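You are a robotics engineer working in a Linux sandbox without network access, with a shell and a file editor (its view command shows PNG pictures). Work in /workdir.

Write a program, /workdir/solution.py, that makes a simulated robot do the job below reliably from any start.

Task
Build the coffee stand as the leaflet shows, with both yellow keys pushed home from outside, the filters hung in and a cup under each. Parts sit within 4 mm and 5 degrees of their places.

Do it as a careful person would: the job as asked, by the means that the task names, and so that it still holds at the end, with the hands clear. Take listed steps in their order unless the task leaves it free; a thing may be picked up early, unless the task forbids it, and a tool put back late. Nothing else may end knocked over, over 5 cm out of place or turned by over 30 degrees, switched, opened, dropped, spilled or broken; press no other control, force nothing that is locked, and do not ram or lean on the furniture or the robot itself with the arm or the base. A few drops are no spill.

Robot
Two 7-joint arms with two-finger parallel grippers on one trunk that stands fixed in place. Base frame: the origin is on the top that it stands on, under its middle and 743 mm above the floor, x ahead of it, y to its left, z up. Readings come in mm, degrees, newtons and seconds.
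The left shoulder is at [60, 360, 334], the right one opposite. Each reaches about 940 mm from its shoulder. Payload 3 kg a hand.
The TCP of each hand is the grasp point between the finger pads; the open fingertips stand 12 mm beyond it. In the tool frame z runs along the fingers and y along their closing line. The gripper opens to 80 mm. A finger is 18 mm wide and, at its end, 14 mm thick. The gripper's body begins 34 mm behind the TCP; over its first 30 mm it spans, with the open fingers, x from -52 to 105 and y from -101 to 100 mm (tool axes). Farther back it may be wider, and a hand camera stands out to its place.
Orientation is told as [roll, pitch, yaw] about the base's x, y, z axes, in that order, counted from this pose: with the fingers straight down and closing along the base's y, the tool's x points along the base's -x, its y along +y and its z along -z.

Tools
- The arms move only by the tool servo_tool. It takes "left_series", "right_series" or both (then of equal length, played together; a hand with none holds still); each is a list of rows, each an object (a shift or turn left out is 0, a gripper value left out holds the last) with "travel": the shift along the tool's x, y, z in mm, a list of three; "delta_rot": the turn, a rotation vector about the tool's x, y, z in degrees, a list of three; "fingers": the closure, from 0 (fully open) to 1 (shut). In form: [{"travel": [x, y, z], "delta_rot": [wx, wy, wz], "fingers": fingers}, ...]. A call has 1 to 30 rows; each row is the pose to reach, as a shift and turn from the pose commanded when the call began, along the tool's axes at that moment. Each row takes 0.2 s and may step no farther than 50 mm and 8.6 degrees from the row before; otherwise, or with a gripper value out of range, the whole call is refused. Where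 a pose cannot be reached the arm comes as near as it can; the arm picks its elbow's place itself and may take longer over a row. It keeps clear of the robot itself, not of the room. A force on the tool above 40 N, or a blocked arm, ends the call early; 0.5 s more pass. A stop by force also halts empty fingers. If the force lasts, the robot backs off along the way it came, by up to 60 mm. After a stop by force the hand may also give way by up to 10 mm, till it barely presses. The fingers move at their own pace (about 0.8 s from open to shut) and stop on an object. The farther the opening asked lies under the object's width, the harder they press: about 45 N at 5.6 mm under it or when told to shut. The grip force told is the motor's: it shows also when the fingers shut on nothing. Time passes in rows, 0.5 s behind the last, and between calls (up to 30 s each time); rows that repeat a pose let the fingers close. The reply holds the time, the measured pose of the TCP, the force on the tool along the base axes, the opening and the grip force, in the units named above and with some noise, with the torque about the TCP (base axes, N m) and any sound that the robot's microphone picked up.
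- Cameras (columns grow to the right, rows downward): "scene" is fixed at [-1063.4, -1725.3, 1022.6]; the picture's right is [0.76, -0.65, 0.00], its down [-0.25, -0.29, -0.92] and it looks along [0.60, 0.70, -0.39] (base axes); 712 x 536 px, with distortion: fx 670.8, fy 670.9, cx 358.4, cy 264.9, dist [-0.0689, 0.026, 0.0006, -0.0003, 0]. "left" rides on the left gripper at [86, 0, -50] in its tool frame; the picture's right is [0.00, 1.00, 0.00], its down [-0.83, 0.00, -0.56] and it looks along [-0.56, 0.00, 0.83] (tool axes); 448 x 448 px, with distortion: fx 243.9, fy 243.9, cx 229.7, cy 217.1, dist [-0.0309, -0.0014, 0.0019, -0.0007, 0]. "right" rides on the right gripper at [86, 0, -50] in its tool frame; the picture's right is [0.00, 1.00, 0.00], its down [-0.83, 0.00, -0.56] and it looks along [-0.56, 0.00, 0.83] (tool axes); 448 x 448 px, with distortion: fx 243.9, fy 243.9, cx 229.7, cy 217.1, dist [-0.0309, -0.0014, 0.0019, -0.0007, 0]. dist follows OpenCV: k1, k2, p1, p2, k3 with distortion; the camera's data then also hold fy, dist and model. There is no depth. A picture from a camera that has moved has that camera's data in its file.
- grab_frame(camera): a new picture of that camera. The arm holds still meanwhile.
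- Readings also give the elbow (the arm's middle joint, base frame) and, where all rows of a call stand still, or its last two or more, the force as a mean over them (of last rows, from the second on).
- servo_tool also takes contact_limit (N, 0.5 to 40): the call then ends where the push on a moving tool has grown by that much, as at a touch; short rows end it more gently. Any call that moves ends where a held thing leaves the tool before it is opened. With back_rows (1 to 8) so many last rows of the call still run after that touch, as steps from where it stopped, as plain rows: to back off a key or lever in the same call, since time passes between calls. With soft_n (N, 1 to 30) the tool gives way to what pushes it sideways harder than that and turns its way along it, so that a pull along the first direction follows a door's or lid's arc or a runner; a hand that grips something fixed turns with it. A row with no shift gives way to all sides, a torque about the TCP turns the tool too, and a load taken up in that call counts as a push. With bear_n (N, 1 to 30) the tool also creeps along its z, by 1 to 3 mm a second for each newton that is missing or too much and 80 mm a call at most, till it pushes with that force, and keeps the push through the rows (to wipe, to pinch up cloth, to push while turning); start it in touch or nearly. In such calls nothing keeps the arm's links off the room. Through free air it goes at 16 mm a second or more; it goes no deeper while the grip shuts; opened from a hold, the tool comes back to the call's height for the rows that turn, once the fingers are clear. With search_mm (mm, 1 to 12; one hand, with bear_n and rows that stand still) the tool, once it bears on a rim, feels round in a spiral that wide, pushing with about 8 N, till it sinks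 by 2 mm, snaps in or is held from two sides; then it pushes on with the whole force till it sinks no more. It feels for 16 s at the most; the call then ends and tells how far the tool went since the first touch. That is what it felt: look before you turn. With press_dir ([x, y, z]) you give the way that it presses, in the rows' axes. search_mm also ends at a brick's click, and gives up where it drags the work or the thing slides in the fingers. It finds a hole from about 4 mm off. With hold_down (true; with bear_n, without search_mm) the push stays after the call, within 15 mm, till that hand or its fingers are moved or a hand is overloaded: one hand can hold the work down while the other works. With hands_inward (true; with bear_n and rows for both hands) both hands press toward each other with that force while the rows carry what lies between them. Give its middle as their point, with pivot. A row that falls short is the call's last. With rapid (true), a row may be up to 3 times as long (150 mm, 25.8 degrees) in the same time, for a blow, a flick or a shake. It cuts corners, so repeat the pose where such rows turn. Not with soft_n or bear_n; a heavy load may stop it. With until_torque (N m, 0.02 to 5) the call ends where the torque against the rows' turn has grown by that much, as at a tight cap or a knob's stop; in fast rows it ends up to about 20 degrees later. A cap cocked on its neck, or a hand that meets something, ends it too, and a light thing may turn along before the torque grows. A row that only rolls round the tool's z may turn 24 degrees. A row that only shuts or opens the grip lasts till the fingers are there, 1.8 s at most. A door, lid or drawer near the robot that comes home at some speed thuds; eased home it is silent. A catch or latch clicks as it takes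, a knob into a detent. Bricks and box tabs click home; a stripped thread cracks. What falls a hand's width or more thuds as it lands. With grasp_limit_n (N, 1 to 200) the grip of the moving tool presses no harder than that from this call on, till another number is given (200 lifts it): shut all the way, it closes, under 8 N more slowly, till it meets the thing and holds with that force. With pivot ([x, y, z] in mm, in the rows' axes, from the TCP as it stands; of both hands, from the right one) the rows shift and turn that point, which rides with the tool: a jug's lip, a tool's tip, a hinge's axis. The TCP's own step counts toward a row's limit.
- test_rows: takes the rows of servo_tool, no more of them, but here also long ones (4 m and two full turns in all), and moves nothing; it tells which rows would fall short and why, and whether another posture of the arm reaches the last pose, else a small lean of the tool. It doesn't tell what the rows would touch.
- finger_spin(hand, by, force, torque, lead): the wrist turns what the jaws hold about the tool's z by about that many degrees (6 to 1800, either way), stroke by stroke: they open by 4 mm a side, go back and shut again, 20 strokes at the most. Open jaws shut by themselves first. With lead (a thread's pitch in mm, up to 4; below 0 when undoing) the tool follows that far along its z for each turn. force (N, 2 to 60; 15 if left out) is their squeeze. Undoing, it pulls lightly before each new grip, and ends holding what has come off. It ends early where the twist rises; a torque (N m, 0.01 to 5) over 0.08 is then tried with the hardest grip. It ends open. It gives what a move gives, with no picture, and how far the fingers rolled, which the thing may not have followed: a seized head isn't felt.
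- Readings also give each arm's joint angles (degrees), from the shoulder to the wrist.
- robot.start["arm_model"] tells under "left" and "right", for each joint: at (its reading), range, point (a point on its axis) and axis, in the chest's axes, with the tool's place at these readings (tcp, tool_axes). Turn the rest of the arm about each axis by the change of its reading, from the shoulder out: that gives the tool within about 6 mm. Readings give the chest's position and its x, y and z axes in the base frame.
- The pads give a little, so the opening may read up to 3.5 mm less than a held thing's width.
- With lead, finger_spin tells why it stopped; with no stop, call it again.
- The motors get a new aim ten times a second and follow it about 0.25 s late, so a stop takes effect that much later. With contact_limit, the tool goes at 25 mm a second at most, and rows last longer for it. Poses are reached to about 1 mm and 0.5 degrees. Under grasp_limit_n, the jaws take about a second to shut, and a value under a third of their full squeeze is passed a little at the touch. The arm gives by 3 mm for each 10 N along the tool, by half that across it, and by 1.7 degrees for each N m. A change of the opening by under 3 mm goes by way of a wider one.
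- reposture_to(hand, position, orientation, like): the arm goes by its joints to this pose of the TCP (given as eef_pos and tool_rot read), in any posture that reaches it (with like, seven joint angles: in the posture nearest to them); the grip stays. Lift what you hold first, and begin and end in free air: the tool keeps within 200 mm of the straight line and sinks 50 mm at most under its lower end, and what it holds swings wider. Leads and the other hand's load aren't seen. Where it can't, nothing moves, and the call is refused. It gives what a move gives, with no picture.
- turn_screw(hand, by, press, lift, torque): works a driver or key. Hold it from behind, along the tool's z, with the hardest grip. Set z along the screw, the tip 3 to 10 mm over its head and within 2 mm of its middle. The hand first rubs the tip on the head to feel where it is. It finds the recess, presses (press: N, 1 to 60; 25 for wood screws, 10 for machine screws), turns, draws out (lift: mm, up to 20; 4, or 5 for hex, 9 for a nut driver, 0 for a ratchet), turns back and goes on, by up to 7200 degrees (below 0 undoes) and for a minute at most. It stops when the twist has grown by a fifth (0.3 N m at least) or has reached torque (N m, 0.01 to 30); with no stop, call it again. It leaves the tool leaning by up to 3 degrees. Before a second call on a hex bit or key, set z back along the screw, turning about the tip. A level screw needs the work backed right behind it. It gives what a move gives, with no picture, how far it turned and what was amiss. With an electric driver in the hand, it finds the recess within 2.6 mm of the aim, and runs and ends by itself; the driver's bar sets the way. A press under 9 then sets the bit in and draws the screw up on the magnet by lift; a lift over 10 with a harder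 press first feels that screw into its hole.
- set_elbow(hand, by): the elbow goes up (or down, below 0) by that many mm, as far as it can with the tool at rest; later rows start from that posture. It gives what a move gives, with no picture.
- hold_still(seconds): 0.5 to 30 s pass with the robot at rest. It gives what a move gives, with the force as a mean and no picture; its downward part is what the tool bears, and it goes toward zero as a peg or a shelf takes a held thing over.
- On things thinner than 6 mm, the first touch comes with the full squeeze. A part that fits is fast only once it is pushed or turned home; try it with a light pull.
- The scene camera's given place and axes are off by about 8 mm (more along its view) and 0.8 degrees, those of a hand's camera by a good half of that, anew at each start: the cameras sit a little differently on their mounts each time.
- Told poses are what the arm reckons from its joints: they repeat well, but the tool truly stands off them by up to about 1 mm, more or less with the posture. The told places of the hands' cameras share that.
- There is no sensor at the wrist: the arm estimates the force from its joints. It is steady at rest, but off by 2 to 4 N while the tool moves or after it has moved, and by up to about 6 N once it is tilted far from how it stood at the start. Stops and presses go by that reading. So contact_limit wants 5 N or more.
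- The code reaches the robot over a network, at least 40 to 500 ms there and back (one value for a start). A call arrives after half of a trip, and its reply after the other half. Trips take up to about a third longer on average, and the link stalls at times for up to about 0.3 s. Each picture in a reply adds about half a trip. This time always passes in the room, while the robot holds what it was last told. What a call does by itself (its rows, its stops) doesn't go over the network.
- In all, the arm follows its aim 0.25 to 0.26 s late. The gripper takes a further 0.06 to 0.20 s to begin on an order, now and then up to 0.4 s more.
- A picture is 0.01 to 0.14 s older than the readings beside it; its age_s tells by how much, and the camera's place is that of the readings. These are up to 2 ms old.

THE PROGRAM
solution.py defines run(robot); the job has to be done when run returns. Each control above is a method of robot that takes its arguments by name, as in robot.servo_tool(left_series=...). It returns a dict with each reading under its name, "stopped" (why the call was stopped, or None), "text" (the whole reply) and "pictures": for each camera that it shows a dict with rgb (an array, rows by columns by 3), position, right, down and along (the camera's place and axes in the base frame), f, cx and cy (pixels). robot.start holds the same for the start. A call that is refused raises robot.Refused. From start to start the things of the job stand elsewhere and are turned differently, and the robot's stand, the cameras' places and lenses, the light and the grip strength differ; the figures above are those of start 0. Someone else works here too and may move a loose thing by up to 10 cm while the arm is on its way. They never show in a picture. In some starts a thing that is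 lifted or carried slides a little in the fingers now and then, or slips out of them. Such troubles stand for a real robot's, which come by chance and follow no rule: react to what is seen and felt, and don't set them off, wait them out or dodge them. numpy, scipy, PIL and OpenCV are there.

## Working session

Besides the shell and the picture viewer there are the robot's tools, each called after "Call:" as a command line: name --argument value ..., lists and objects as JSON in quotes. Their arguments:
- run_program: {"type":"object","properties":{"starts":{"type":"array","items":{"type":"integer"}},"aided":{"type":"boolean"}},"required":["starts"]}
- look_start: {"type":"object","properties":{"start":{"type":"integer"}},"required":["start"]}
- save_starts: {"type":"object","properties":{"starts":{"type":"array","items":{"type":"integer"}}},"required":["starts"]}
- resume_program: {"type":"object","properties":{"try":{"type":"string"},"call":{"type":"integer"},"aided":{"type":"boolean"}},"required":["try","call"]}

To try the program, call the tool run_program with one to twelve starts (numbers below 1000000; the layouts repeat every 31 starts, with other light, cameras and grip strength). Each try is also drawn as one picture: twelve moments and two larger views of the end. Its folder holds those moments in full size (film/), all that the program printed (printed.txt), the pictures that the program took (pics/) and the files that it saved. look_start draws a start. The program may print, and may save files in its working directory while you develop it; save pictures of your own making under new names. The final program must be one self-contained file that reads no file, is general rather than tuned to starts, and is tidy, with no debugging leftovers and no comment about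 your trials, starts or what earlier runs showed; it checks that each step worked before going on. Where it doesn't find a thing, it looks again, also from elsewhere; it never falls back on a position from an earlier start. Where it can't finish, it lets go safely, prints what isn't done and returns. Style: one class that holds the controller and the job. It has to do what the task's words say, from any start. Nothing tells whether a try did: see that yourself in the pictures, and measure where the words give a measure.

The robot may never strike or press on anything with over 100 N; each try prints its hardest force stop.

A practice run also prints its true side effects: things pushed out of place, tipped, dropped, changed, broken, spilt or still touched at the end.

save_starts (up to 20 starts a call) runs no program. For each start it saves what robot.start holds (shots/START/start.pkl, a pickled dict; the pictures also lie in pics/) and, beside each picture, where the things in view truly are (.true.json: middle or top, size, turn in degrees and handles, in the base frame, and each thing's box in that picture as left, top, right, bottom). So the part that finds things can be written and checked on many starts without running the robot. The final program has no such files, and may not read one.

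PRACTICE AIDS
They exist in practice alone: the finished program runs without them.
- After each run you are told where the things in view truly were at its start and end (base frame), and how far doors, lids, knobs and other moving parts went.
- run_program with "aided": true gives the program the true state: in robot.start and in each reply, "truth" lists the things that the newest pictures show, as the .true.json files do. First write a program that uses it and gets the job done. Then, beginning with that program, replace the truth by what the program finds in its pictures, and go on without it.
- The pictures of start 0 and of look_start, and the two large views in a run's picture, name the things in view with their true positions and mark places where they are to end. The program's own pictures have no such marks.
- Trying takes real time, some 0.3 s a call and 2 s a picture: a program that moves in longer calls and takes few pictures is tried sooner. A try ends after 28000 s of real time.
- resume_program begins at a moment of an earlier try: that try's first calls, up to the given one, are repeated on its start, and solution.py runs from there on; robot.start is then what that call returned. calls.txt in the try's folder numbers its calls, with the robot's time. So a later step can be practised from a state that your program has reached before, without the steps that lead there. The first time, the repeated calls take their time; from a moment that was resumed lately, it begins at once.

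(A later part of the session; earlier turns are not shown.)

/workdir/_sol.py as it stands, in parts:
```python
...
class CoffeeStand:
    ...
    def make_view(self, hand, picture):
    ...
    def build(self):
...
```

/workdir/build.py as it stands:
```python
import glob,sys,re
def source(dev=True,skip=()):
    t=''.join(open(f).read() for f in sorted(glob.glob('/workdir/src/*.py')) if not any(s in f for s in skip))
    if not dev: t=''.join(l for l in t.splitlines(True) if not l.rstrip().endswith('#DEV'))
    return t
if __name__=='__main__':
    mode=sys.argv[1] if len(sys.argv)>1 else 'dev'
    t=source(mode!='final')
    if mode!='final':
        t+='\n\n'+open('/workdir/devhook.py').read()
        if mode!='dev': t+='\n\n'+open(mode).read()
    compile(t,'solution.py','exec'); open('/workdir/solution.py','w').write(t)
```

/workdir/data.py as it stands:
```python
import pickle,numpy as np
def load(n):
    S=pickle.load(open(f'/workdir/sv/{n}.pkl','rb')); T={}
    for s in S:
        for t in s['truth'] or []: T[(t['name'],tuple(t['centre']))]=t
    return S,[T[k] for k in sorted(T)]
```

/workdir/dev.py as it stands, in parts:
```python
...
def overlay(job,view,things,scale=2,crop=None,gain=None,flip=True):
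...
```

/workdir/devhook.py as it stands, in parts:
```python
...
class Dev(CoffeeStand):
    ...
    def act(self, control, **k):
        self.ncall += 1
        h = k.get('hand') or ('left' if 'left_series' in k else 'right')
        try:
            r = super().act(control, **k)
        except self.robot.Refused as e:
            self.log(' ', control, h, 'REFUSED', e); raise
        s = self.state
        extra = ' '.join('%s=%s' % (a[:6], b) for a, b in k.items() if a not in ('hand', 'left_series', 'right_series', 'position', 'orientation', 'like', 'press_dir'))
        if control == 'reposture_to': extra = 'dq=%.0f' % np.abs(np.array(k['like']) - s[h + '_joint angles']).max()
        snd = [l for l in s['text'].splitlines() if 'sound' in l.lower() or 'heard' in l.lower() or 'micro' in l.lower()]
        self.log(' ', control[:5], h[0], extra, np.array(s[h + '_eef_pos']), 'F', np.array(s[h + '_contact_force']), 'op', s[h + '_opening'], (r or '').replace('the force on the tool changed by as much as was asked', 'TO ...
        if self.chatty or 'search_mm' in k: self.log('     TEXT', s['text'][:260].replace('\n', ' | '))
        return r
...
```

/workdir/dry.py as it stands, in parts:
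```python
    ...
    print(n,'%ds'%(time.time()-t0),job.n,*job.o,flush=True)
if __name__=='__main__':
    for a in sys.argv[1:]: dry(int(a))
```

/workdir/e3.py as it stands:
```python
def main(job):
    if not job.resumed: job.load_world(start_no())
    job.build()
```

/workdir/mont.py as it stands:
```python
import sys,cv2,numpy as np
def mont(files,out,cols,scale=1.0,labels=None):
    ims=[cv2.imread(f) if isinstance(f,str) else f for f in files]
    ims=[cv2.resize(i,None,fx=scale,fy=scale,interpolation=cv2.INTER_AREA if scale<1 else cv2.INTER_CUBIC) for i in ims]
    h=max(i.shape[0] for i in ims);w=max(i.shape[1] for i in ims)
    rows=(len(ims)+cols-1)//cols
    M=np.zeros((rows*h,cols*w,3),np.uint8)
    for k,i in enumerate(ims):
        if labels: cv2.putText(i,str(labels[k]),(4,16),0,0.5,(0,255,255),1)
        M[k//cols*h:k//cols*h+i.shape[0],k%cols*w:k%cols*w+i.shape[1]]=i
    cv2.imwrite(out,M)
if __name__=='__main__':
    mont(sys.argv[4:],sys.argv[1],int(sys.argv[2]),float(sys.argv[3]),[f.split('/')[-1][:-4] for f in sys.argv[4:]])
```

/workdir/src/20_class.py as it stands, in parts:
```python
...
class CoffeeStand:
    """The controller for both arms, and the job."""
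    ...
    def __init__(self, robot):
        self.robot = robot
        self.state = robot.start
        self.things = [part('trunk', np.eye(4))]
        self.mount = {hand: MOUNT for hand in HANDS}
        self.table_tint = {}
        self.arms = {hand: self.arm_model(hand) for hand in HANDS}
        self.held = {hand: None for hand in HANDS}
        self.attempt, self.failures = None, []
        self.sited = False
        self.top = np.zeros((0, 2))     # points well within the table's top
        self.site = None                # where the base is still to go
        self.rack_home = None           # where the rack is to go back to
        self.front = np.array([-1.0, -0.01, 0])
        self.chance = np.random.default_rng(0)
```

```bash
cd /workdir
cut -c1-190 runs/012_start1/log.txt | grep -v 'look\|repos' | head -230
```

```text
[0 0s r0] CHECKPOINT 0
[0 0s r1] MOVE board left to None False [564.4 256.3   0. ] cost 4.6
[2 4s r5]   servo l  [556.2 -63.2 352.2] F [-0.1 -0.3 -1. ] op 60.0 
[5 8s r11] confirm board 0.83 329 [0.4 0.3]
[6 9s r12]   servo l  [343.4  45.2  53.9] F [ 0.1 -2.2 -0.2] op 60.0 
[7 12s r14]   servo l contac=7 [343.5  44.6  13.4] F [ 2.3 -1.7  0.7] op 60.0 
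[8 13s r18]   servo l  [343.5  44.6  13.4] F [ 2.3 -1.5  0.1] op 36.0 
[9 14s r20]   servo l contac=25 [342.8  44.7  23.6] F [ 1.1 -2.4 -3.2] op 36.0 
[10 16s r22]   servo l  [343.8  44.5 103.3] F [ 0.8 -2.8 -4.8] op 36.0 
[15 22s r33] confirm board 0.9 217 [0.5 0.6]
[16 24s r36]   servo l  [563.6 255.9  37.7] F [-1.1 -2.4 -2.9] op 36.0 
[17 26s r40]   servo l contac=6 [563.8 255.8  13.5] F [ 0.2 -2.4 -2.5] op 36.0 stopped in row 6 (left hand): TOUCH; the commanded pose now lies on the row's line, as far along as the tool go
[17 26s r40] down short 0.01
[18 27s r41]   servo l  [563.8 255.9  13.5] F [ 0.3 -1.7 -0.5] op 60.0 
[19 29s r44]   servo l  [564.5 256.   38.7] F [ 0.2 -1.  -0.5] op 60.0 
[20 30s r45]   servo l  [564.4 256.8 103.5] F [-1.  -1.5  0.1] op 60.0 
[21 30s r46] confirm board 0.86 329 [0.4 0. ]
[21 30s r46] set board [1.  0.3]
[21 30s r46]     truth [([565.0, 256.0, 7.0], -51.0, 0)] [([219.0, -206.0, 15.0], -85.0)]
[21 30s r46] CHECKPOINT 21
[21 30s r47] MOVE key right to None False [ 503.4 -561.9    0. ] cost 6.3
[24 38s r55]   servo r  [ 292.7 -691.9  459.2] F [0. 1. 1.] op 74.0 
[27 41s r60] confirm key 0.72 68 [0.4 0.3]
[28 43s r62]   servo r  [ 364.1 -194.1   53.7] F [ 0.3 -0.6  0.4] op 74.0 
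[29 45s r64]   servo r contac=7 [ 363.8 -207.1   16.3] F [-0.9  0.4  0.3] op 74.0 
[30 47s r67]   servo r  [ 363.8 -207.    16.3] F [-1.4 -1.3  0.6] op 53.2 
[31 48s r69]   servo r contac=25 [ 364.3 -207.2   25.3] F [-0.3  1.1 -0.4] op 53.2 
[32 50s r72]   servo r  [ 363.3 -207.5  106.7] F [-0.6 -0.2 -1.5] op 53.2 
[35 54s r80] confirm key 0.76 102 [5.7 2.9]
[36 56s r83]   servo r  [ 505.6 -554.3   46.5] F [ 0.3 -0.9  3.3] op 53.2 
[37 59s r86]   servo r contac=6 [ 505.6 -555.5   17. ] F [ 0.3 -1.   2. ] op 53.2 
[37 59s r86] down short -3.09
[38 60s r89]   servo r  [ 505.5 -555.4   16.9] F [ 0.3 -1.2  2.6] op 74.4 
[39 61s r90]   servo r  [ 513.7 -561.2   40.2] F [-0.5 -1.3  1.9] op 74.4 
[40 63s r91]   servo r  [ 532.6 -576.9   99.3] F [-1.  -0.2  0.8] op 74.4 
[41 63s r92] confirm key 0.82 67 [3.1 0.7]
[41 63s r92] set key [5.  0.7]
[41 63s r92]     truth [([494.0, -105.0, 11.0], -172.0, 0), ([505.0, -554.0, 11.0], -127.0, 0)] [([219.0, -206.0, 15.0], -85.0)]
[41 63s r92] CHECKPOINT 41
[45 71s r107] confirm base 0.68 222 [1.1 0.2]
[46 72s r109]   servo l  [ 219.5 -205.2   80.1] F [-0.4 -2.9  2.6] op 60.0 
[47 75s r111]   servo l contac=7 [ 218.6 -206.    39.7] F [ 0.6 -1.8  1.7] op 60.0 
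[48 77s r112]   servo l  [ 218.6 -206.    39.8] F [ 0.3 -2.7  2.1] op 41.6 
[49 83s r122]   servo l  [ 253.8 -136.7   40.6] F [-0.6 -9.3 -1.6] op 41.6 
[50 89s r132]   servo l  [289.8 -65.6  41.3] F [-3.1 -9.3  0.8] op 41.6 
[51 92s r137]   servo l  [303.3 -38.7  40. ] F [-4.4 -5.4  1.6] op 42.0 
[52 93s r139]   servo l  [303.3 -38.6  40. ] F [-0.1 -1.6 -1.4] op 59.6 
[53 94s r140]   servo l  [304.4 -36.5  64.1] F [-0.7 -2.  -0.2] op 59.6 
[54 96s r143]   servo l  [303.8 -39.6 129.4] F [ 1.2 -1.1 -0.1] op 59.6 
[55 96s r144] confirm base 0.69 222 [3.6 0.2]
[55 96s r144] CHECKPOINT 55
[55 96s r145] MOVE upright right to -1 True [ 309.1 -162.9   10. ] cost 0.8
[59 103s r155] confirm upright 0.86 250 [0.7 0. ]
[60 105s r157]   servo r  [ 382.6 -430.2   50.4] F [-1.  -1.3  1.5] op 74.4 
[61 107s r159]   servo r contac=7 [ 359.9 -434.2   16.1] F [ 0.2 -2.   3.5] op 74.4 
[62 109s r162]   servo r  [ 360.2 -433.9   16.2] F [-0.1 -2.8  3.9] op 49.6 
[63 110s r164]   servo r contac=25 [ 359.8 -433.9   26. ] F [-0.1 -2.7  0.7] op 49.6 
[64 112s r166]   servo r  [ 360.2 -433.8  106.3] F [-2.  -1.7  2.7] op 49.6 
[71 122s r184] confirm upright 0.92 168 [1.1 1.3]
[71 122s r184] confirm base 0.77 75 [2.7 0. ]
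[72 124s r185]   servo r  [ 308.  -154.8  130.5] F [-2.1 -1.7 -0.3] op 49.6 
[73 124s r187] confirm upright 0.92 168 [0.1 0. ]
[73 124s r187] confirm base 0.88 118 [0.9 0.5]
[74 125s r189]   servo r  [ 308.  -153.7  130.2] F [-1.3 -2.  -0.6] op 49.6 
[75 127s r193]   servo r contac=8 [ 308.5 -154.2   99.4] F [-2.3 -0.3  2. ] op 49.6 stopped in row 7 (right hand): TOUCH; the commanded pose now lies on the row's line, as far along as the t
[75 127s r193] join short 0.73
[76 129s r197]   servo r bear_n=20 [ 308.7 -153.6   99.3] F [-3.7 -3.2 20.3] op 49.6 
[76 129s r197] join short after press 0.73 [ 0.5 -0.   0.7]
[77 130s r199]   servo r contac=6 [ 308.3 -154.4  102.2] F [-1.4 -1.1 -1.3] op 49.6 
[77 130s r199] pulled 3.53
[78 132s r202]   servo r bear_n=20 [ 308.3 -153.9   98.9] F [-2.9 -1.6 19.7] op 49.6 
[79 134s r204]   servo r  [ 308.5 -153.9   98.9] F [-1.6 -0.4  0.5] op 73.6 
[80 136s r207]   servo r  [ 306.7 -133.9  107.3] F [-1.7 -1.9 -1.1] op 73.6 
[81 137s r208]   servo r  [301.3 -77.7 147.6] F [-1.7 -1.6 -1.8] op 73.6 
[82 137s r210] confirm upright 0.88 222 [1.  0.5]
[82 137s r210] set upright [1.4 0.5]
[82 137s r210]     truth [([344.0, 199.0, 7.0], -2.0, 90), ([309.0, -164.0, 124.0], -85.0, 0)] [([299.0, -39.0, 15.0], -86.0)]
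[82 137s r210] CHECKPOINT 82
[82 137s r211] MOVE upright left to 1 True [288.3  83.2  10. ] cost 1.6
[88 148s r221]   servo l  [291.7 691.8 459.2] F [ 0.9 -3.4  0. ] op 73.6 
[91 151s r226] confirm upright 0.88 246 [1.  0.1]
[92 153s r228]   servo l  [392.8 198.1  49.6] F [-0.8 -4.4 -1.6] op 73.6 
[93 155s r231]   servo l contac=7 [369.5 199.5  17.1] F [ 1.9 -3.3 -1.3] op 73.6 
[94 157s r234]   servo l  [369.7 199.4  17.2] F [ 2.5 -3.8  0.1] op 49.6 
[95 158s r236]   servo l contac=25 [369.9 199.3  27.2] F [-1.  -4.3 -3.4] op 49.6 
[96 160s r239]   servo l  [369.3 199.7 107.4] F [ 0.9 -2.2 -2.4] op 49.6 
[102 169s r258] confirm upright 0.93 215 [1.7 0.5]
[102 169s r258] confirm base 0.0 0 [0. 0.]
[103 171s r261]   servo l  [288.8  70.5 180.3] F [ 1.  -1.6 -1.8] op 49.6 
[104 171s r262] confirm upright 0.93 216 [0.1 0.1]
[104 171s r262] confirm base 0.68 45 [3.1 0.5]
[105 172s r263]   servo l  [290.4  74.  181.2] F [ 0.6 -2.6 -3. ] op 49.6 
[106 174s r267]   servo l contac=8 [291.   74.4 149.6] F [ 2.4 -3.4 -0.4] op 49.6 stopped in row 8 (left hand): TOUCH; the commanded pose now lies on the row's line, as far along as the tool
[106 174s r267] join short 0.42
[107 176s r269]   servo l bear_n=20 [291.4  72.4 149.3] F [-1.9 -2.3 19.1] op 49.6 
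[107 176s r269] join short after press 0.18 [ 0.3 -1.4  0.2]
[108 177s r272]   servo l contac=6 [291.5  73.9 151.8] F [ 0.4 -3.4 -2.3] op 49.6 
[108 177s r272] pulled 2.56
[109 179s r275]   servo l bear_n=20 [291.2  72.6 149. ] F [-0.7 -1.4 19.4] op 49.6 
[110 181s r279]   servo l  [291.2  72.6 149.1] F [ 2.7 -2.2 -1.3] op 73.6 
[111 183s r280]   servo l  [292.9  53.3 157.2] F [ 0.8 -1.3 -2.6] op 73.6 
[112 184s r281]   servo l  [296.5  -2.2 199. ] F [ 0.7 -1.7 -1.9] op 73.6 
[113 184s r283] confirm upright 0.91 223 [2.2 0.3]
[113 184s r283] set upright [1.3 0.4]
[113 184s r283]     truth [([290.0, 86.0, 124.0], 94.0, 0), ([309.0, -164.0, 124.0], -85.0, 0)] [([299.0, -39.0, 15.0], -86.0)]
[113 184s r283] CHECKPOINT 113
[113 184s r283] MOVE cup right to 1 True [295.4  13.6  27. ] cost 1.1
[117 193s r293]   servo r  [ 292.4 -691.9  459.2] F [ 0.2 -1.4 -0.8] op 79.6 
[120 196s r297] confirm cup 0.77 233 [1.5 1.3]
[121 198s r300]   servo r  [ 412.5 -278.4   80.7] F [0.1 0.1 0.9] op 79.6 
[122 200s r302]   servo r contac=7 [ 406.3 -270.2   41.8] F [-0.2 -0.3  2.7] op 79.6 
[123 202s r306]   servo r  [ 406.3 -270.2   41.8] F [ 0.4 -0.1  2.2] op 54.0 
[124 203s r309]   servo r contac=25 [ 406.2 -269.6   52.3] F [ 0.   0.  -0.7] op 54.0 
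[125 205s r312]   servo r  [ 406.3 -270.5  131.8] F [-0.3 -0.8 -0.2] op 54.0 
[130 210s r322] confirm cup 0.86 233 [1.7 1.1]
[130 210s r322] confirm base 0.71 115 [2.1 0.4]
[131 212s r325]   servo r  [296.9  10.2  82.4] F [-0.1  1.   2.2] op 54.0 
[132 212s r327] confirm cup 0.88 230 [0.1 0.2]
[132 212s r327] confirm base 0.76 122 [0.3 0. ]
[133 213s r328]   servo r  [297.8  11.7  82.2] F [-0.2 -0.5  1.7] op 54.0 
[134 215s r330]   servo r contac=6 [297.1  11.7  68.9] F [ 0.  -0.2  0.6] op 53.6 stopped in row 4 (right hand): TOUCH; the commanded pose now lies on the row's line, as far along as the too
[134 215s r330] down short 1.64
[135 216s r331]   servo r  [297.1  11.7  68.9] F [ 0.6 -0.4  0.1] op 79.6 
[136 217s r333]   servo r  [302.9   6.9  92.9] F [-1.   0.5  1.3] op 79.6 
[137 218s r334]   servo r  [316.9  -2.1 156. ] F [ 0.  -0.1  0. ] op 79.6 
[138 218s r335] confirm cup 0.88 238 [2.9 3.1]
[138 218s r335] set cup [2.8 3.1]
[138 218s r335]     truth [([404.0, -76.0, 29.0], -68.0, 0), ([284.0, 11.0, 56.0], -174.0, 0)] [([299.0, -39.0, 15.0], -86.0)]
[138 218s r335] CHECKPOINT 138
[138 218s r336] MOVE cup left to -1 True [305.  -92.1  27. ] cost 2.6
[142 227s r343]   servo l  [291.7 692.  459. ] F [-0.1 -1.1  0.5] op 79.6 
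[146 233s r348] confirm cup 0.82 248 [1.7 1.8]
[147 236s r351]   servo l  [399.2 -65.5  82.8] F [ 0.2 -2.6  0.8] op 79.6 
[148 238s r354]   servo l contac=7 [399.5 -66.1  41.7] F [ 0.3 -4.3 -0.8] op 79.6 
[149 240s r358]   servo l  [399.5 -66.   41.8] F [ 0.4 -4.  -0.8] op 54.4 
[150 241s r360]   servo l contac=25 [399.3 -65.9  52. ] F [ 0.  -2.  -1.6] op 54.4 
[151 243s r362]   servo l  [399.3 -65.9 131.6] F [ 0.7 -2.2 -1.8] op 54.4 
[161 259s r390] confirm cup 0.87 233 [1.6 1. ]
[161 259s r390] confirm base 0.74 129 [2.3 0.3]
[162 261s r393]   servo l  [304.3 -89.8  82.7] F [ 0.3 -2.4 -0.6] op 54.4 
[163 261s r394] confirm cup 0.92 239 [0.2 1.2]
[163 261s r394] confirm base 0.86 143 [0.2 0.1]
[164 262s r396]   servo l  [304.4 -89.5  82.4] F [-0.8 -1.6 -2. ] op 54.4 
[165 264s r398]   servo l contac=6 [304.6 -89.9  69.1] F [ 0.2 -1.6 -0.2] op 54.4 stopped in row 4 (left hand): TOUCH; the commanded pose now lies on the row's line, as far along as the tool
[165 264s r398] down short 1.77
[166 265s r400]   servo l  [304.6 -89.5  69.1] F [ 0.6 -1.6 -1.8] op 79.2 
[167 266s r401]   servo l  [304.3 -89.1  93.7] F [ 1.  -3.1 -2.1] op 79.2 
[168 268s r404]   servo l  [306.3 -89.4 159.3] F [ 0.4 -0.5 -0.9] op 79.2 
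[169 268s r405] confirm cup 0.78 249 [1.2 1.3]
[169 268s r405] set cup [2.1 1.4]
[169 268s r405]     truth [([293.0, -90.0, 56.0], -178.0, 0), ([284.0, 11.0, 56.0], -174.0, 0)] [([299.0, -39.0, 15.0], -86.0)]
[169 268s r405] CHECKPOINT 169
[169 268s r405] MOVE board left to -1 True [300.1 -37.9 200. ] cost 0.3
[171 270s r407]   servo l  [306.4 -89.4 159. ] F [ 0.6 -0.9 -0.7] op 60.0 
[175 276s r413] confirm board 0.85 328 [1.5 0. ]
[176 277s r414]   servo l  [565.1 256.1  52.7] F [-0.7 -1.5  1.1] op 60.0 
[177 280s r416]   servo l contac=7 [564.7 256.3  14. ] F [-1.9 -1.7  0.3] op 60.0 
[178 281s r418]   servo l  [564.6 256.1  14. ] F [-3.1 -0.8  5.4] op 36.0 
[179 282s r421]   servo l contac=25 [565.2 257.3  24. ] F [ 0.5 -2.9 -3.1] op 36.0 
[180 284s r424]   servo l  [564.  255.6 103.9] F [ 0.6 -1.7 -5.2] op 36.0 
[184 288s r435] confirm board 0.85 219 [0.5 0.2]
[184 288s r435] confirm base 0.61 110 [1.6 0.4]
[185 291s r439]   servo l  [299.1 -38.9 263.8] F [ 0.7 -1.9 -3.3] op 36.0 
[186 291s r440] confirm board 0.85 218 [0.2 0.1]
[186 291s r440] confirm base 0.73 120 [0.5 0.4]
[187 292s r443]   servo l  [298.9 -38.8 265.1] F [ 1.2 -2.2 -4.3] op 36.0 
[188 295s r448]   servo l contac=8 [300.  -39.6 214. ] F [ 2.7 -0.6  3.6] op 36.0 
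[188 295s r448] join short -0.28
[189 296s r451]   servo l bear_n=20 [300.6 -40.5 213.8] F [-1.4 -0.1 17.1] op 36.0 
[189 296s r451] join short after press -0.48 [ 1.1 -1.6 -0.5]
[190 298s r455]   servo l contac=6 [300.  -38.8 214. ] F [ 1.1 -3.2 -0.1] op 36.0 
[190 298s r455] pulled -0.28
[191 299s r458]   servo l bear_n=20 [300.2 -40.  213.8] F [-1.  -0.2 15.3] op 36.0 
[192 301s r460]   servo l  [300.  -39.8 213.8] F [-0.4 -1.8 -0.4] op 60.0 
[193 303s r462]   servo l  [299.8 -38.6 230.7] F [-1.4 -1.  -1.9] op 60.0 
[194 304s r463]   servo l  [299.8 -39.6 303.4] F [ 0.9 -2.8 -1.3] op 60.0 
[195 304s r464] confirm board 0.85 291 [1.1 0.9]
[195 304s r464] set board [1.4 0.9]
[195 304s r464]     truth [([300.0, -40.0, 207.0], -86.0, 0)] [([299.0, -39.0, 15.0], -86.0)]
[195 304s r464] CHECKPOINT 195
[195 304s r464] MOVE key left to 1 True [289.5  92.5 214. ] cost 1.2
[197 306s r467]   servo l  [300.1 -39.7 303.6] F [ 0.4 -2.6 -1.3] op 34.0 
[200 310s r471] confirm key 0.81 66 [0.9 0.3]
[201 312s r473]   servo l  [ 485.6 -107.2   54.8] F [ 1.1 -2.2 -2. ] op 34.0 
[202 314s r476]   servo l contac=7 [ 476.3 -106.9   15.3] F [ 0.5 -2.5 -0.7] op 34.0 
[203 315s r479]   servo l  [ 476.2 -106.8   15.4] F [ 0.4 -2.5 -0.6] op 15.6 
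[204 316s r481]   servo l contac=25 [ 476.1 -106.7   25.6] F [ 0.8 -3.1 -1.5] op 15.6 
[205 318s r483]   servo l  [ 475.3 -107.6  105.4] F [ 0.  -2.7 -1. ] op 15.6 
[210 324s r494] confirm key 0.64 46 [2.2 0.2]
[210 324s r494] confirm board 0.52 28 [0.8 0.5]
[211 325s r496]   servo l  [285.6 143.9 231.8] F [-0.3 -2.9 -0.3] op 15.6 
[212 325s r497] confirm key 0.59 46 [0.5 0.2]
[212 325s r497] !! in-hand fit failed
[212 325s r497] confirm board 0.31 14 [1.1 0. ]
[213 326s r498]   servo l  [286.7 143.7 232.1] F [ 0.3 -3.  -0.5] op 15.6 
[214 327s r500]   servo l contac=6 [286.5 143.5 229. ] F [-0.1 -1.7  3.9] op 15.6 
[214 327s r500] key level -0.12
[215 328s r501]   servo l  [286.1 143.5 229.1] F [ 0.6 -2.3  2. ] op 15.6 
[216 331s r506]   servo l contac=8 [288.9  98.9 229.5] F [0.6 0.3 2.3] op 15.6 
[216 331s r506] join short -3.13
[217 332s r510]   servo l bear_n=10 [289.5  91.1 229.5] F [-0.7  6.1  5.3] op 15.6 
[217 332s r510] join short after press -10.93 [  0.4 -10.9  -0.1]
[218 334s r512]   servo l contac=6 [289.   96.8 229.6] F [-1.6 -3.6  1.8] op 15.6 
[218 334s r512] pulled -5.23
[219 335s r516]   servo l bear_n=10 [289.9  89.5 229.9] F [-2.8  7.6  4.8] op 15.6 
[220 338s r519]   servo l  [288.6  92.9 229.4] F [-1.6 -0.7 -1. ] op 33.6 
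[221 339s r521]   servo l  [290.5  79.8 253.3] F [ 0.5 -1.8 -0.9] op 33.6 
[222 340s r523]   servo l  [290.2  70.1 316.1] F [-1.2 -2.8 -1.6] op 33.6 
[223 340s r524] confirm key 0.36 55 [ 6.8 25.9]
[223 340s r524] set key [12.6  0.3]
[223 340s r524]     truth [([291.0, 91.0, 225.0], 94.0, 0), ([505.0, -554.0, 11.0], -127.0, 0)] [([300.0, -39.0, 15.0], -86.0)]
[223 340s r524] CHECKPOINT 223
[234 356s r546] confirm key 0.8 108 [5.4 0.4]
[234 356s r546] SETBACK no way to put a key in its place
[234 356s r546] CHECKPOINT 234
[234 356s r546] SETBACK no way to put a key in its place
[234 356s r546] CHECKPOINT 234
[234 356s r546] SETBACK no way to put a key in its place
[234 356s r546] CHECKPOINT 234
[234 356s r546] SETBACK no way to put a key in its place
```

View /workdir/runs/012_start1/film.png

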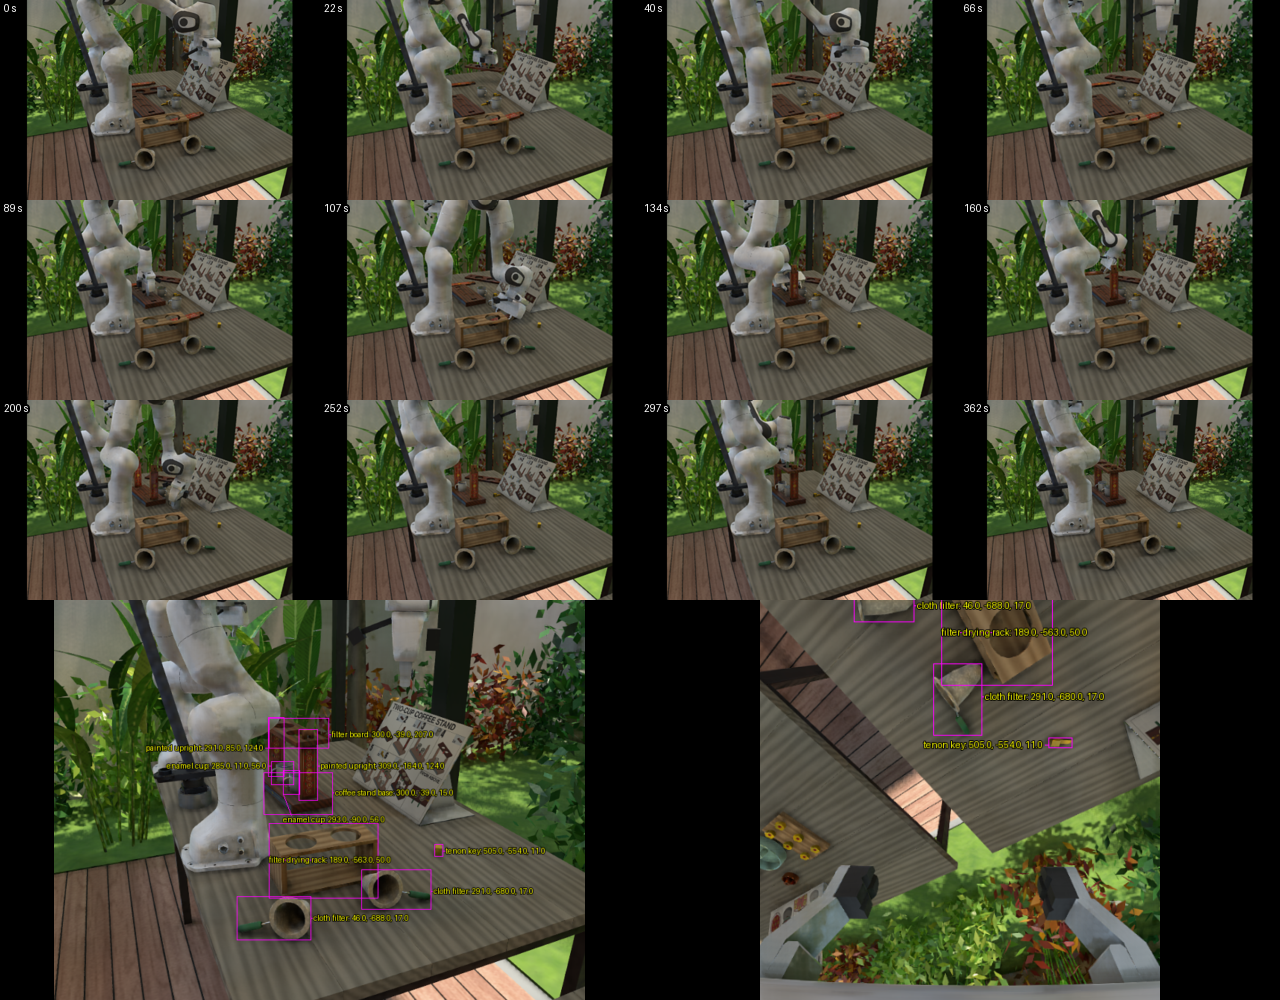

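```bash
cd /workdir; cat > shots.py <<'E'
"""python3 shots.py RUN call.. [-o] : montage of shots, -o overlays the model"""
from dev import *
import glob
def shot(run,c):
    d=glob.glob(f'runs/{run}')[0]; s=pickle.load(open(f'{d}/shot{c:03d}.pkl','rb'))
    st=pickle.load(open(f'{d}/start.pkl','rb'))
    if 'arm_model' not in st: st=load(0)[0][0]['start']
    job=CoffeeStand(Record(start=st)); job.state=s['st']; job.things=s['things']; job.mount=s['mount']; job.table_tint=s['tint']
    for t in job.things: t.__dict__.setdefault('sure',True)
    job.held={h:(None if i is None else job.things[i]) for h,i in s['held'].items()}
    return job,job.make_view(s['cam'],s['pic']),s
if __name__=='__main__':
    ims=[]; run=sys.argv[1]; ov='-o' in sys.argv; sc=1.4 if '-b' not in sys.argv else 2
    for a in sys.argv[2:]:
        if a[0]=='-': continue
        if not a.isdigit(): run=a; continue
        job,v,s=shot(run,int(a)); im=overlay(job,v,job.things if ov else [],sc); cv2.putText(im,a,(5,20),0,0.7,(0,255,255),2); ims.append(im)
    n=3 if len(ims)>4 or len(ims)==3 else 2
    if len(ims)==1: n=1
    while len(ims)%n: ims.append(ims[0]*0)
    cv2.imwrite('v/m.png',np.vstack([np.hstack(ims[i:i+n]) for i in range(0,len(ims),n)]))
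E
python3 shots.py 012_start1 200 210 212 223 -o; ls runs/012_start1 | head -5; cat runs/012_start1/printed.txt; python3 - <<'E'
import pickle
for c in (210,212,223):
    s=pickle.load(open(f'/workdir/runs/012_start1/shot{c}.pkl','rb')); print(c,[t for t in s['truth'] if 'key' in t['name'] or 'upr' in t['name'] or 'board' in t['name']]); print(s['st']['left_tool_rot'])
E
```

```text
calls.txt
ck0.pkl
ck113.pkl
ck138.pkl
ck169.pkl
no way to put a key in its place
no way to put a key in its place
no way to put a key in its place
no way to put a key in its place
210 [{'name': 'filter board', 'centre': [300.0, -40.0, 207.0], 'size': [310.0, 100.0, 14.0], 'yaw': -86.0, 'tilt': 0, 'foot_top_z': [200.0, 214.0]}, {'name': 'painted upright', 'centre': [290.0, 85.0, 124.0], 'size': [14.0, 50.0, 228.0], 'yaw': 94.0, 'tilt': 0, 'foot_top_z': [10.0, 238.0]}, {'name': 'tenon key', 'centre': [287.0, 128.0, 276.0], 'size': [54.0, 16.0, 22.0], 'yaw': 95.0, 'tilt': 0, 'foot_top_z': [265.0, 287.0]}, {'name': 'painted upright', 'centre': [309.0, -164.0, 124.0], 'size': [14.0, 50.0, 228.0], 'yaw': -86.0, 'tilt': 0, 'foot_top_z': [10.0, 238.0]}, {'name': 'tenon key', 'centre': [505.0, -554.0, 11.0], 'size': [54.0, 16.0, 22.0], 'yaw': -127.0, 'tilt': 0, 'foot_top_z': [0.0, 22.0]}]
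[0.0, 14.8, -85.7]
212 [{'name': 'filter board', 'centre': [300.0, -40.0, 207.0], 'size': [310.0, 100.0, 14.0], 'yaw': -86.0, 'tilt': 0, 'foot_top_z': [200.0, 214.0]}, {'name': 'painted upright', 'centre': [290.0, 85.0, 124.0], 'size': [14.0, 50.0, 228.0], 'yaw': 94.0, 'tilt': 0, 'foot_top_z': [10.0, 238.0]}, {'name': 'tenon key', 'centre': [287.0, 126.0, 227.0], 'size': [54.0, 16.0, 22.0], 'yaw': 94.0, 'tilt': 0, 'foot_top_z': [216.0, 239.0]}, {'name': 'painted upright', 'centre': [309.0, -164.0, 124.0], 'size': [14.0, 50.0, 228.0], 'yaw': -86.0, 'tilt': 0, 'foot_top_z': [10.0, 238.0]}, {'name': 'tenon key', 'centre': [505.0, -554.0, 11.0], 'size': [54.0, 16.0, 22.0], 'yaw': -127.0, 'tilt': 0, 'foot_top_z': [0.0, 22.0]}]
[-0.2, 15.2, -86.1]
223 [{'name': 'filter board', 'centre': [300.0, -39.0, 207.0], 'size': [310.0, 100.0, 14.0], 'yaw': -86.0, 'tilt': 0, 'foot_top_z': [200.0, 214.0]}, {'name': 'painted upright', 'centre': [291.0, 85.0, 124.0], 'size': [14.0, 50.0, 228.0], 'yaw': 94.0, 'tilt': 0, 'foot_top_z': [10.0, 238.0]}, {'name': 'tenon key', 'centre': [291.0, 91.0, 225.0], 'size': [54.0, 16.0, 22.0], 'yaw': 94.0, 'tilt': 0, 'foot_top_z': [214.0, 236.0]}, {'name': 'painted upright', 'centre': [309.0, -164.0, 124.0], 'size': [14.0, 50.0, 228.0], 'yaw': -86.0, 'tilt': 0, 'foot_top_z': [10.0, 238.0]}, {'name': 'tenon key', 'centre': [505.0, -554.0, 11.0], 'size': [54.0, 16.0, 22.0], 'yaw': -127.0, 'tilt': 0, 'foot_top_z': [0.0, 22.0]}]
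[-0.2, 15.2, -86.3]
```

View /workdir/v/m.png

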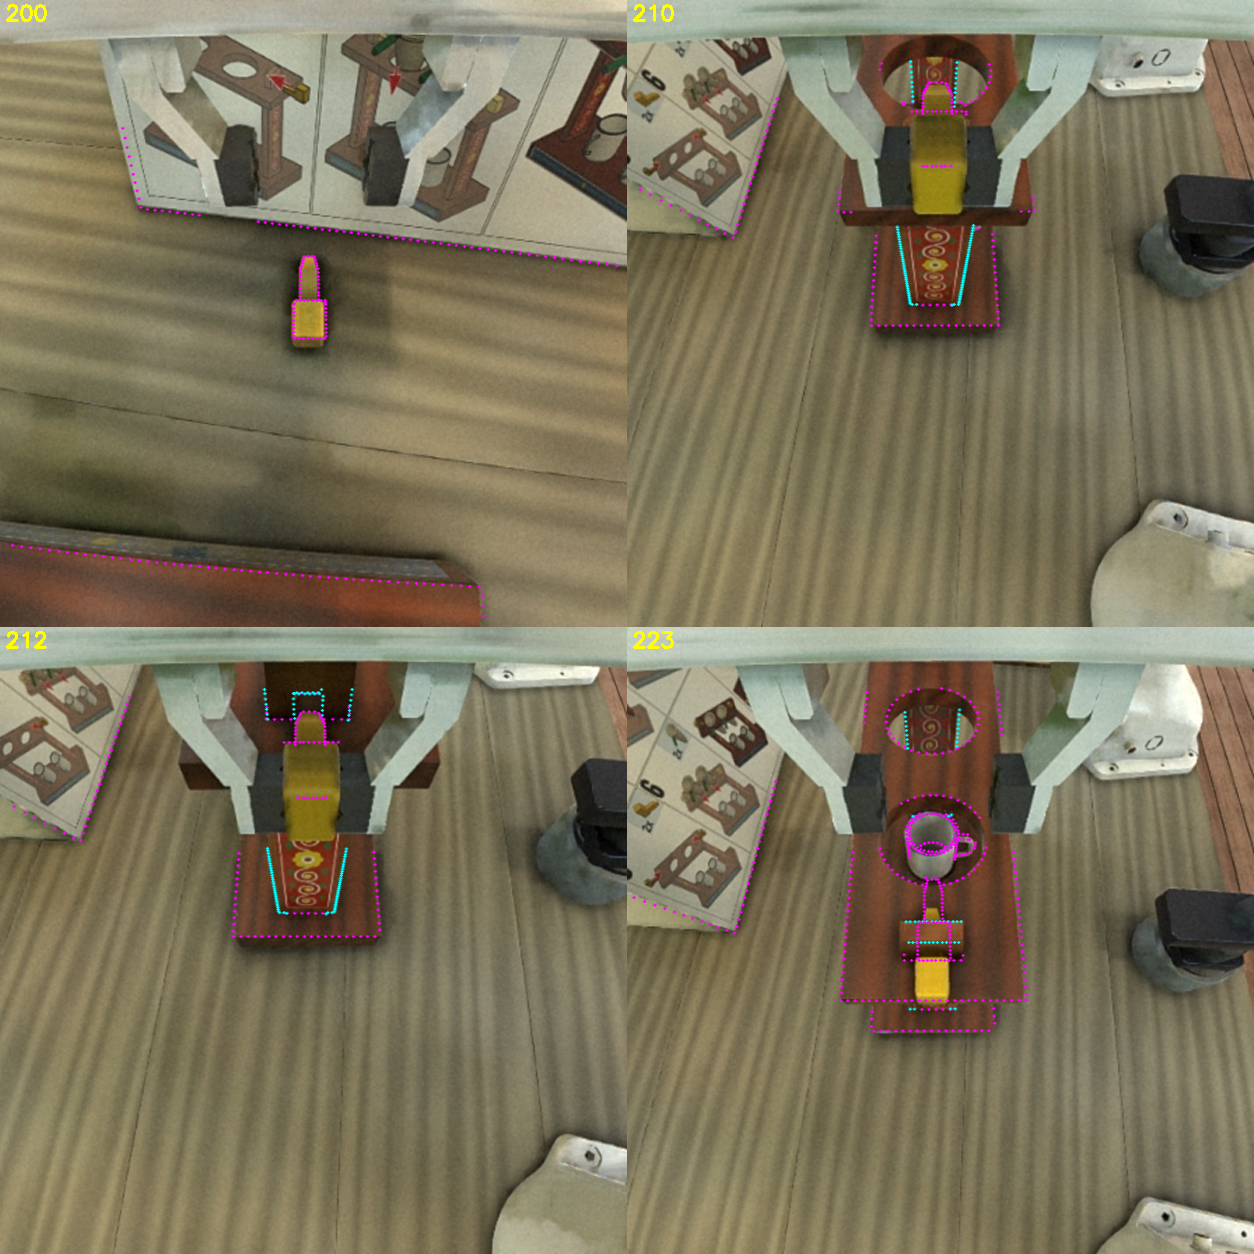

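```bash
cd /workdir; sed -i "s/(r or '').replace('the force on the tool changed by as much as was asked', 'TOUCH')/('TOUCH' if 'as much as was asked' in (r or '') else (r or '')[:110])/" devhook.py; cut -c1-170 runs/012_start23/log.txt | grep -n 'passed\|MOVE\|SETB\|join\|set \|truth\|level\|!!'; echo; cut -c1-220 runs/012_start23/log.txt | grep -B4 -A3 -m1 passed; echo; cut -c1-250 runs/012_start12/log.txt | grep -v 'look\|repos' | grep -n 'passed\|MOVE\|SETB\|join\|set \|truth\|level\|!!\|TEXT\|confirm'
```

```text
12:[10 18s r23]   servo l  [235.3 -45.6  39.6] F [-0.5  0.8  0.5] op 41.8 stopped in row 5 (left hand): the force on the tool passed its limit at 40 N (the readings are from
13:[11 19s r26]   servo l  [238.4 -45.2  39.5] F [0.1 2.5 2.8] op 41.8 stopped in row 4 (left hand): the force on the tool passed its limit at 40 N (the readings are from af
14:[12 20s r29]   servo l  [240.6 -45.9  39.4] F [ 0.5 -0.8  0.8] op 41.8 stopped in row 4 (left hand): the force on the tool passed its limit at 40 N (the readings are from
15:[13 22s r32]   servo l  [248.8 -47.7  39.5] F [-0.1  1.7  1.8] op 41.8 stopped in row 6 (left hand): the force on the tool passed its limit at 40 N (the readings are from
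16:[14 23s r35]   servo l  [251.2 -47.6  39.4] F [3.6 3.3 1.5] op 41.8 stopped in row 4 (left hand): the force on the tool passed its limit at 40 N (the readings are from af
17:[15 24s r38]   servo l  [253.1 -48.2  39.5] F [-0.4  2.   3.3] op 41.8 stopped in row 4 (left hand): the force on the tool passed its limit at 40 N (the readings are from
24:[19 28s r46] MOVE upright left to 1 True [196.2  64.1  10. ] cost 1.8
50:[39 59s r95] join short 0.82
52:[40 61s r98] join short after press 0.68 [-0.   0.3  0.7]
61:[46 68s r111] set upright [1.8 0.4]
62:[46 68s r111]     truth [([197.0, 63.0, 124.0], 116.0, 0), ([303.0, -294.0, 7.0], -1.0, 90)] [([251.0, -49.0, 15.0], -64.0)]
64:[46 68s r113] MOVE cup right to None False [ 604.9 -421.8    0. ] cost 6.9
90:[67 102s r163] set cup [2.5 0.7]
91:[67 102s r163]     truth [([453.0, -5.0, 29.0], 95.0, 0), ([592.0, -424.0, 29.0], -179.0, 0)] [([251.0, -49.0, 15.0], -64.0)]
93:[67 102s r163] MOVE upright right to -1 True [ 306.1 -160.3   10. ] cost 3.9
118:[86 128s r203] join short 0.78
120:[87 130s r207] join short after press 0.78 [0.  0.7 0.8]
129:[93 138s r220] set upright [3.7 1.9]
130:[93 138s r220]     truth [([197.0, 63.0, 124.0], 116.0, 0), ([307.0, -161.0, 124.0], 117.0, 0)] [([251.0, -49.0, 15.0], -64.0)]
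132:[93 138s r221] MOVE cup left to -1 True [273.9 -94.7  27. ] cost 0.5
169:[122 182s r288] set cup [2.3 0.8]
170:[122 182s r288]     truth [([264.0, -100.0, 56.0], -155.0, 0), ([592.0, -424.0, 29.0], -179.0, 0)] [([251.0, -49.0, 15.0], -64.0)]
172:[122 182s r288] MOVE cup right to 1 True [227.6  -1.7  27. ] cost 0.8
173:[122 182s r289] SETBACK no free way for the left arm
175:[122 182s r289] MOVE cup right to 1 True [227.6  -1.7  27. ] cost 0.8
208:[147 218s r341] set cup [2.5 1.1]
209:[147 218s r341]     truth [([264.0, -100.0, 56.0], -155.0, 0), ([218.0, -8.0, 56.0], -152.0, 0)] [([251.0, -49.0, 15.0], -64.0)]
211:[147 218s r342] MOVE board right to -1 True [251.7 -49.5 200. ] cost 0.8
236:[166 245s r383] join short -0.85
238:[167 246s r387] join short after press -1.05 [ 1.  1. -1.]
247:[173 254s r400] set board [0.9 0.6]
248:[173 254s r400]     truth [([252.0, -48.0, 207.0], -64.0, 0)] [([251.0, -49.0, 15.0], -64.0)]
250:[173 254s r400] MOVE key right to 1 True [193.5  70.  214. ] cost 0.3
274:[191 276s r438] key level -0.86
277:[193 279s r444] join short -2.83
279:[194 281s r449] join short after press -11.32 [  5.2 -10.1   0.8]
288:[200 289s r464] set key [12.7  0.5]
289:[200 289s r464]     truth [([195.0, 66.0, 225.0], 116.0, 0), ([503.0, -303.0, 11.0], 80.0, 0)] [([251.0, -49.0, 15.0], -64.0)]
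302:[210 298s r481] MOVE key right to None False [ 458.7 -280.5    0. ] cost 5.5
330:[233 332s r525] set key [2.7 0.2]
331:[233 332s r525]     truth [([195.0, 66.0, 225.0], 116.0, 0), ([466.0, -277.0, 11.0], -134.0, 0)] [([251.0, -49.0, 15.0], -64.0)]
333:[233 332s r525] SETBACK no way to put a key in its place
335:[233 332s r525] SETBACK no way to put a key in its place
337:[233 332s r525] SETBACK no way to put a key in its place

[6 10s r14] confirm base 0.87 215 [0.6 0.1]
[7 12s r15]   servo l  [227.5 -44.7  80.3] F [0.2 0.3 0.4] op 60.0 
[8 14s r18]   servo l contac=7 [229.  -45.   39.4] F [-0.8  1.7  1.3] op 60.0 stopped in row 9 (left hand): TOUCH; the commanded pose now lies on the row's line, as far along as the tool got
[9 16s r21]   servo l  [229.  -45.1  40.2] F [0.9 2.2 4.8] op 41.8 
[10 18s r23]   servo l  [235.3 -45.6  39.6] F [-0.5  0.8  0.5] op 41.8 stopped in row 5 (left hand): the force on the tool passed its limit at 40 N (the readings are from after the stop); the commanded pose is now the me
[11 19s r26]   servo l  [238.4 -45.2  39.5] F [0.1 2.5 2.8] op 41.8 stopped in row 4 (left hand): the force on the tool passed its limit at 40 N (the readings are from after the stop); the commanded pose is now the measu
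[12 20s r29]   servo l  [240.6 -45.9  39.4] F [ 0.5 -0.8  0.8] op 41.8 stopped in row 4 (left hand): the force on the tool passed its limit at 40 N (the readings are from after the stop); the commanded pose is now the me
[13 22s r32]   servo l  [248.8 -47.7  39.5] F [-0.1  1.7  1.8] op 41.8 stopped in row 6 (left hand): the force on the tool passed its limit at 40 N (the readings are from after the stop); the commanded pose is now the me

2:[0 0s r3] MOVE cup left to None False [628.6 279.2   0. ] cost 6.4
3:[3 7s r12] confirm cup 0.83 272 [1.1 0.6]
9:[14 26s r41] confirm cup 0.79 273 [1.2 0.5]
16:[20 35s r55] confirm cup 0.83 273 [0.9 0.5]
17:[20 35s r55] set cup [0.8 0.6]
18:[20 35s r55]     truth [([450.0, -62.0, 29.0], -138.0, 0), ([637.0, 271.0, 29.0], -47.0, 0)] [([264.0, -95.0, 15.0], -86.0)]
21:[25 41s r64] confirm base 0.7 215 [0.7 0.1]
25:[29 50s r74]   servo l  [274.2 -93.1  39.6] F [-0.8 -1.5 -0.1] op 41.7 stopped in row 7 (left hand): the force on the tool passed its limit at 40 N (the readings are from after the stop); the commanded pose is now the measured one
26:[30 53s r79]   servo l  [300.5 -88.1  39.4] F [ 1.   0.  -0.1] op 41.7 stopped in row 12 (left hand): the force on the tool passed its limit at 40 N (the readings are from after the stop); the commanded pose is now the measured one
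27:[31 56s r83]   servo l  [319.2 -84.5  39.7] F [ 0.2 -0.5 -0.4] op 41.7 stopped in row 9 (left hand): the force on the tool passed its limit at 40 N (the readings are from after the stop); the commanded pose is now the measured one
31:[35 60s r90] confirm base 0.64 216 [4.3 0.1]
33:[35 60s r92] MOVE upright left to 1 True [306.3  39.3  10. ] cost 0.9
35:[41 70s r104] confirm upright 0.88 267 [0.4 0.1]
41:[52 89s r131] confirm upright 0.89 192 [2.1 0.5]
42:[52 89s r131] confirm base 0.69 51 [2.4 0.2]
44:[54 90s r135] confirm upright 0.93 193 [0.1 0.3]
45:[54 90s r135] confirm base 0.81 115 [1.  0.1]
48:[56 94s r140] join short 0.54
50:[57 96s r144] join short after press 0.85 [-0.5 -0.7  0.8]
57:[63 104s r158] confirm upright 0.91 236 [0.6 0.2]
58:[63 104s r158] set upright [1.2 0.4]
59:[63 104s r158]     truth [([306.0, 40.0, 124.0], 94.0, 0), ([322.0, -309.0, 7.0], 52.0, 90)] [([315.0, -85.0, 15.0], -86.0)]
61:[63 104s r160] MOVE filter right to None False [ 581.9 -458.3   37.5] cost 6.3
65:[73 121s r180] confirm filter 0.81 534 [1.4 0.5]
71:[81 133s r203] confirm filter 0.9 251 [1.  6.5]
78:[87 142s r217] confirm filter 0.94 241 [4.8 2.2]
79:[87 142s r217] set filter [5.5 2.3]
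80:[87 142s r217]     truth [([180.0, -544.0, 17.0], 152.0, 72), ([626.0, -471.0, 17.0], -64.0, 72)] [([315.0, -85.0, 15.0], -86.0)]
82:[87 142s r217] MOVE upright right to -1 True [ 323.7 -207.2   10. ] cost 3.3
84:[96 156s r237] confirm upright 0.87 176 [0.5 0. ]
90:[107 174s r264] confirm upright 0.78 74 [3.8 1. ]
91:[107 174s r264] confirm base 0.5 15 [4.8 0.2]
93:[109 176s r269] confirm upright 0.79 74 [2.1 0.6]
94:[109 176s r269] confirm base 0.53 17 [5.5 0.3]
97:[111 178s r273] join short 21.31
99:[112 196s r310]      TEXT t: 195.8 | left_eef_pos: [292.1, 691.5, 459.1] | left_tool_rot: [0.0, -0.1, 35.0] | left_contact_force: [0.1, -0.3, -0.9] | left_mean force: [0.17, -0.52, -0.36] | left_ft_torque: [0.01, 0.0, 0.1] | left_opening: 74.4 | left
100:[112 196s r310] join short after search 20.09
102:[113 198s r315] join short after press 19.89 [ 0.9 -0.2 19.9]
106:[115 201s r320] SETBACK the upright does not go home
118:    self.join(hand, placed, -UP, 20)
120:  File "solution.py", line 1642, in join
```

```bash
cd /workdir; python3 shots.py 012_start12 96 107 109 81 87 54 -o; tail -n 30 runs/012_start12/calls.txt | cut -c1-400 | head -12; python3 - <<'E'
import pickle
for c in (96,107,109):
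    s=pickle.load(open(f'/workdir/runs/012_start12/shot{c:03d}.pkl','rb')); print(c,[(t['name'],t['centre'],t['yaw'],t['tilt']) for t in s['truth'] if 'base' in t['name'] or 'upr' in t['name']]); print(s['st']['right_tool_rot'],s['st']['right_eef_pos'])
E
```

```text
86 142.0 s servo_tool
87 142.2 s grab_frame
88 143.6 s reposture_to
89 145.0 s servo_tool
90 147.2 s reposture_to
91 149.2 s reposture_to
92 151.2 s reposture_to
93 153.2 s reposture_to
94 155.2 s reposture_to
95 156.5 s reposture_to
96 156.7 s grab_frame
97 158.3 s servo_tool
96 [('coffee stand base', [315.0, -85.0, 15.0], -86.0, 0), ('painted upright', [306.0, 40.0, 124.0], 94.0, 0), ('painted upright', [322.0, -309.0, 7.0], 17.0, 90)]
[0.1, -24.2, -176.5] [448.9, -300.9, 98.7]
107 [('coffee stand base', [315.0, -85.0, 15.0], -86.0, 0), ('painted upright', [306.0, 40.0, 124.0], 94.0, 0), ('painted upright', [322.0, -207.0, 193.0], -86.0, 1)]
[0.8, 66.1, 94.8] [323.2, -197.5, 284.5]
109 [('coffee stand base', [315.0, -85.0, 15.0], -86.0, 0), ('painted upright', [306.0, 40.0, 124.0], 94.0, 0), ('painted upright', [324.0, -214.0, 155.0], -86.0, 1)]
[-1.4, 66.9, 92.7] [323.7, -203.6, 245.8]
```

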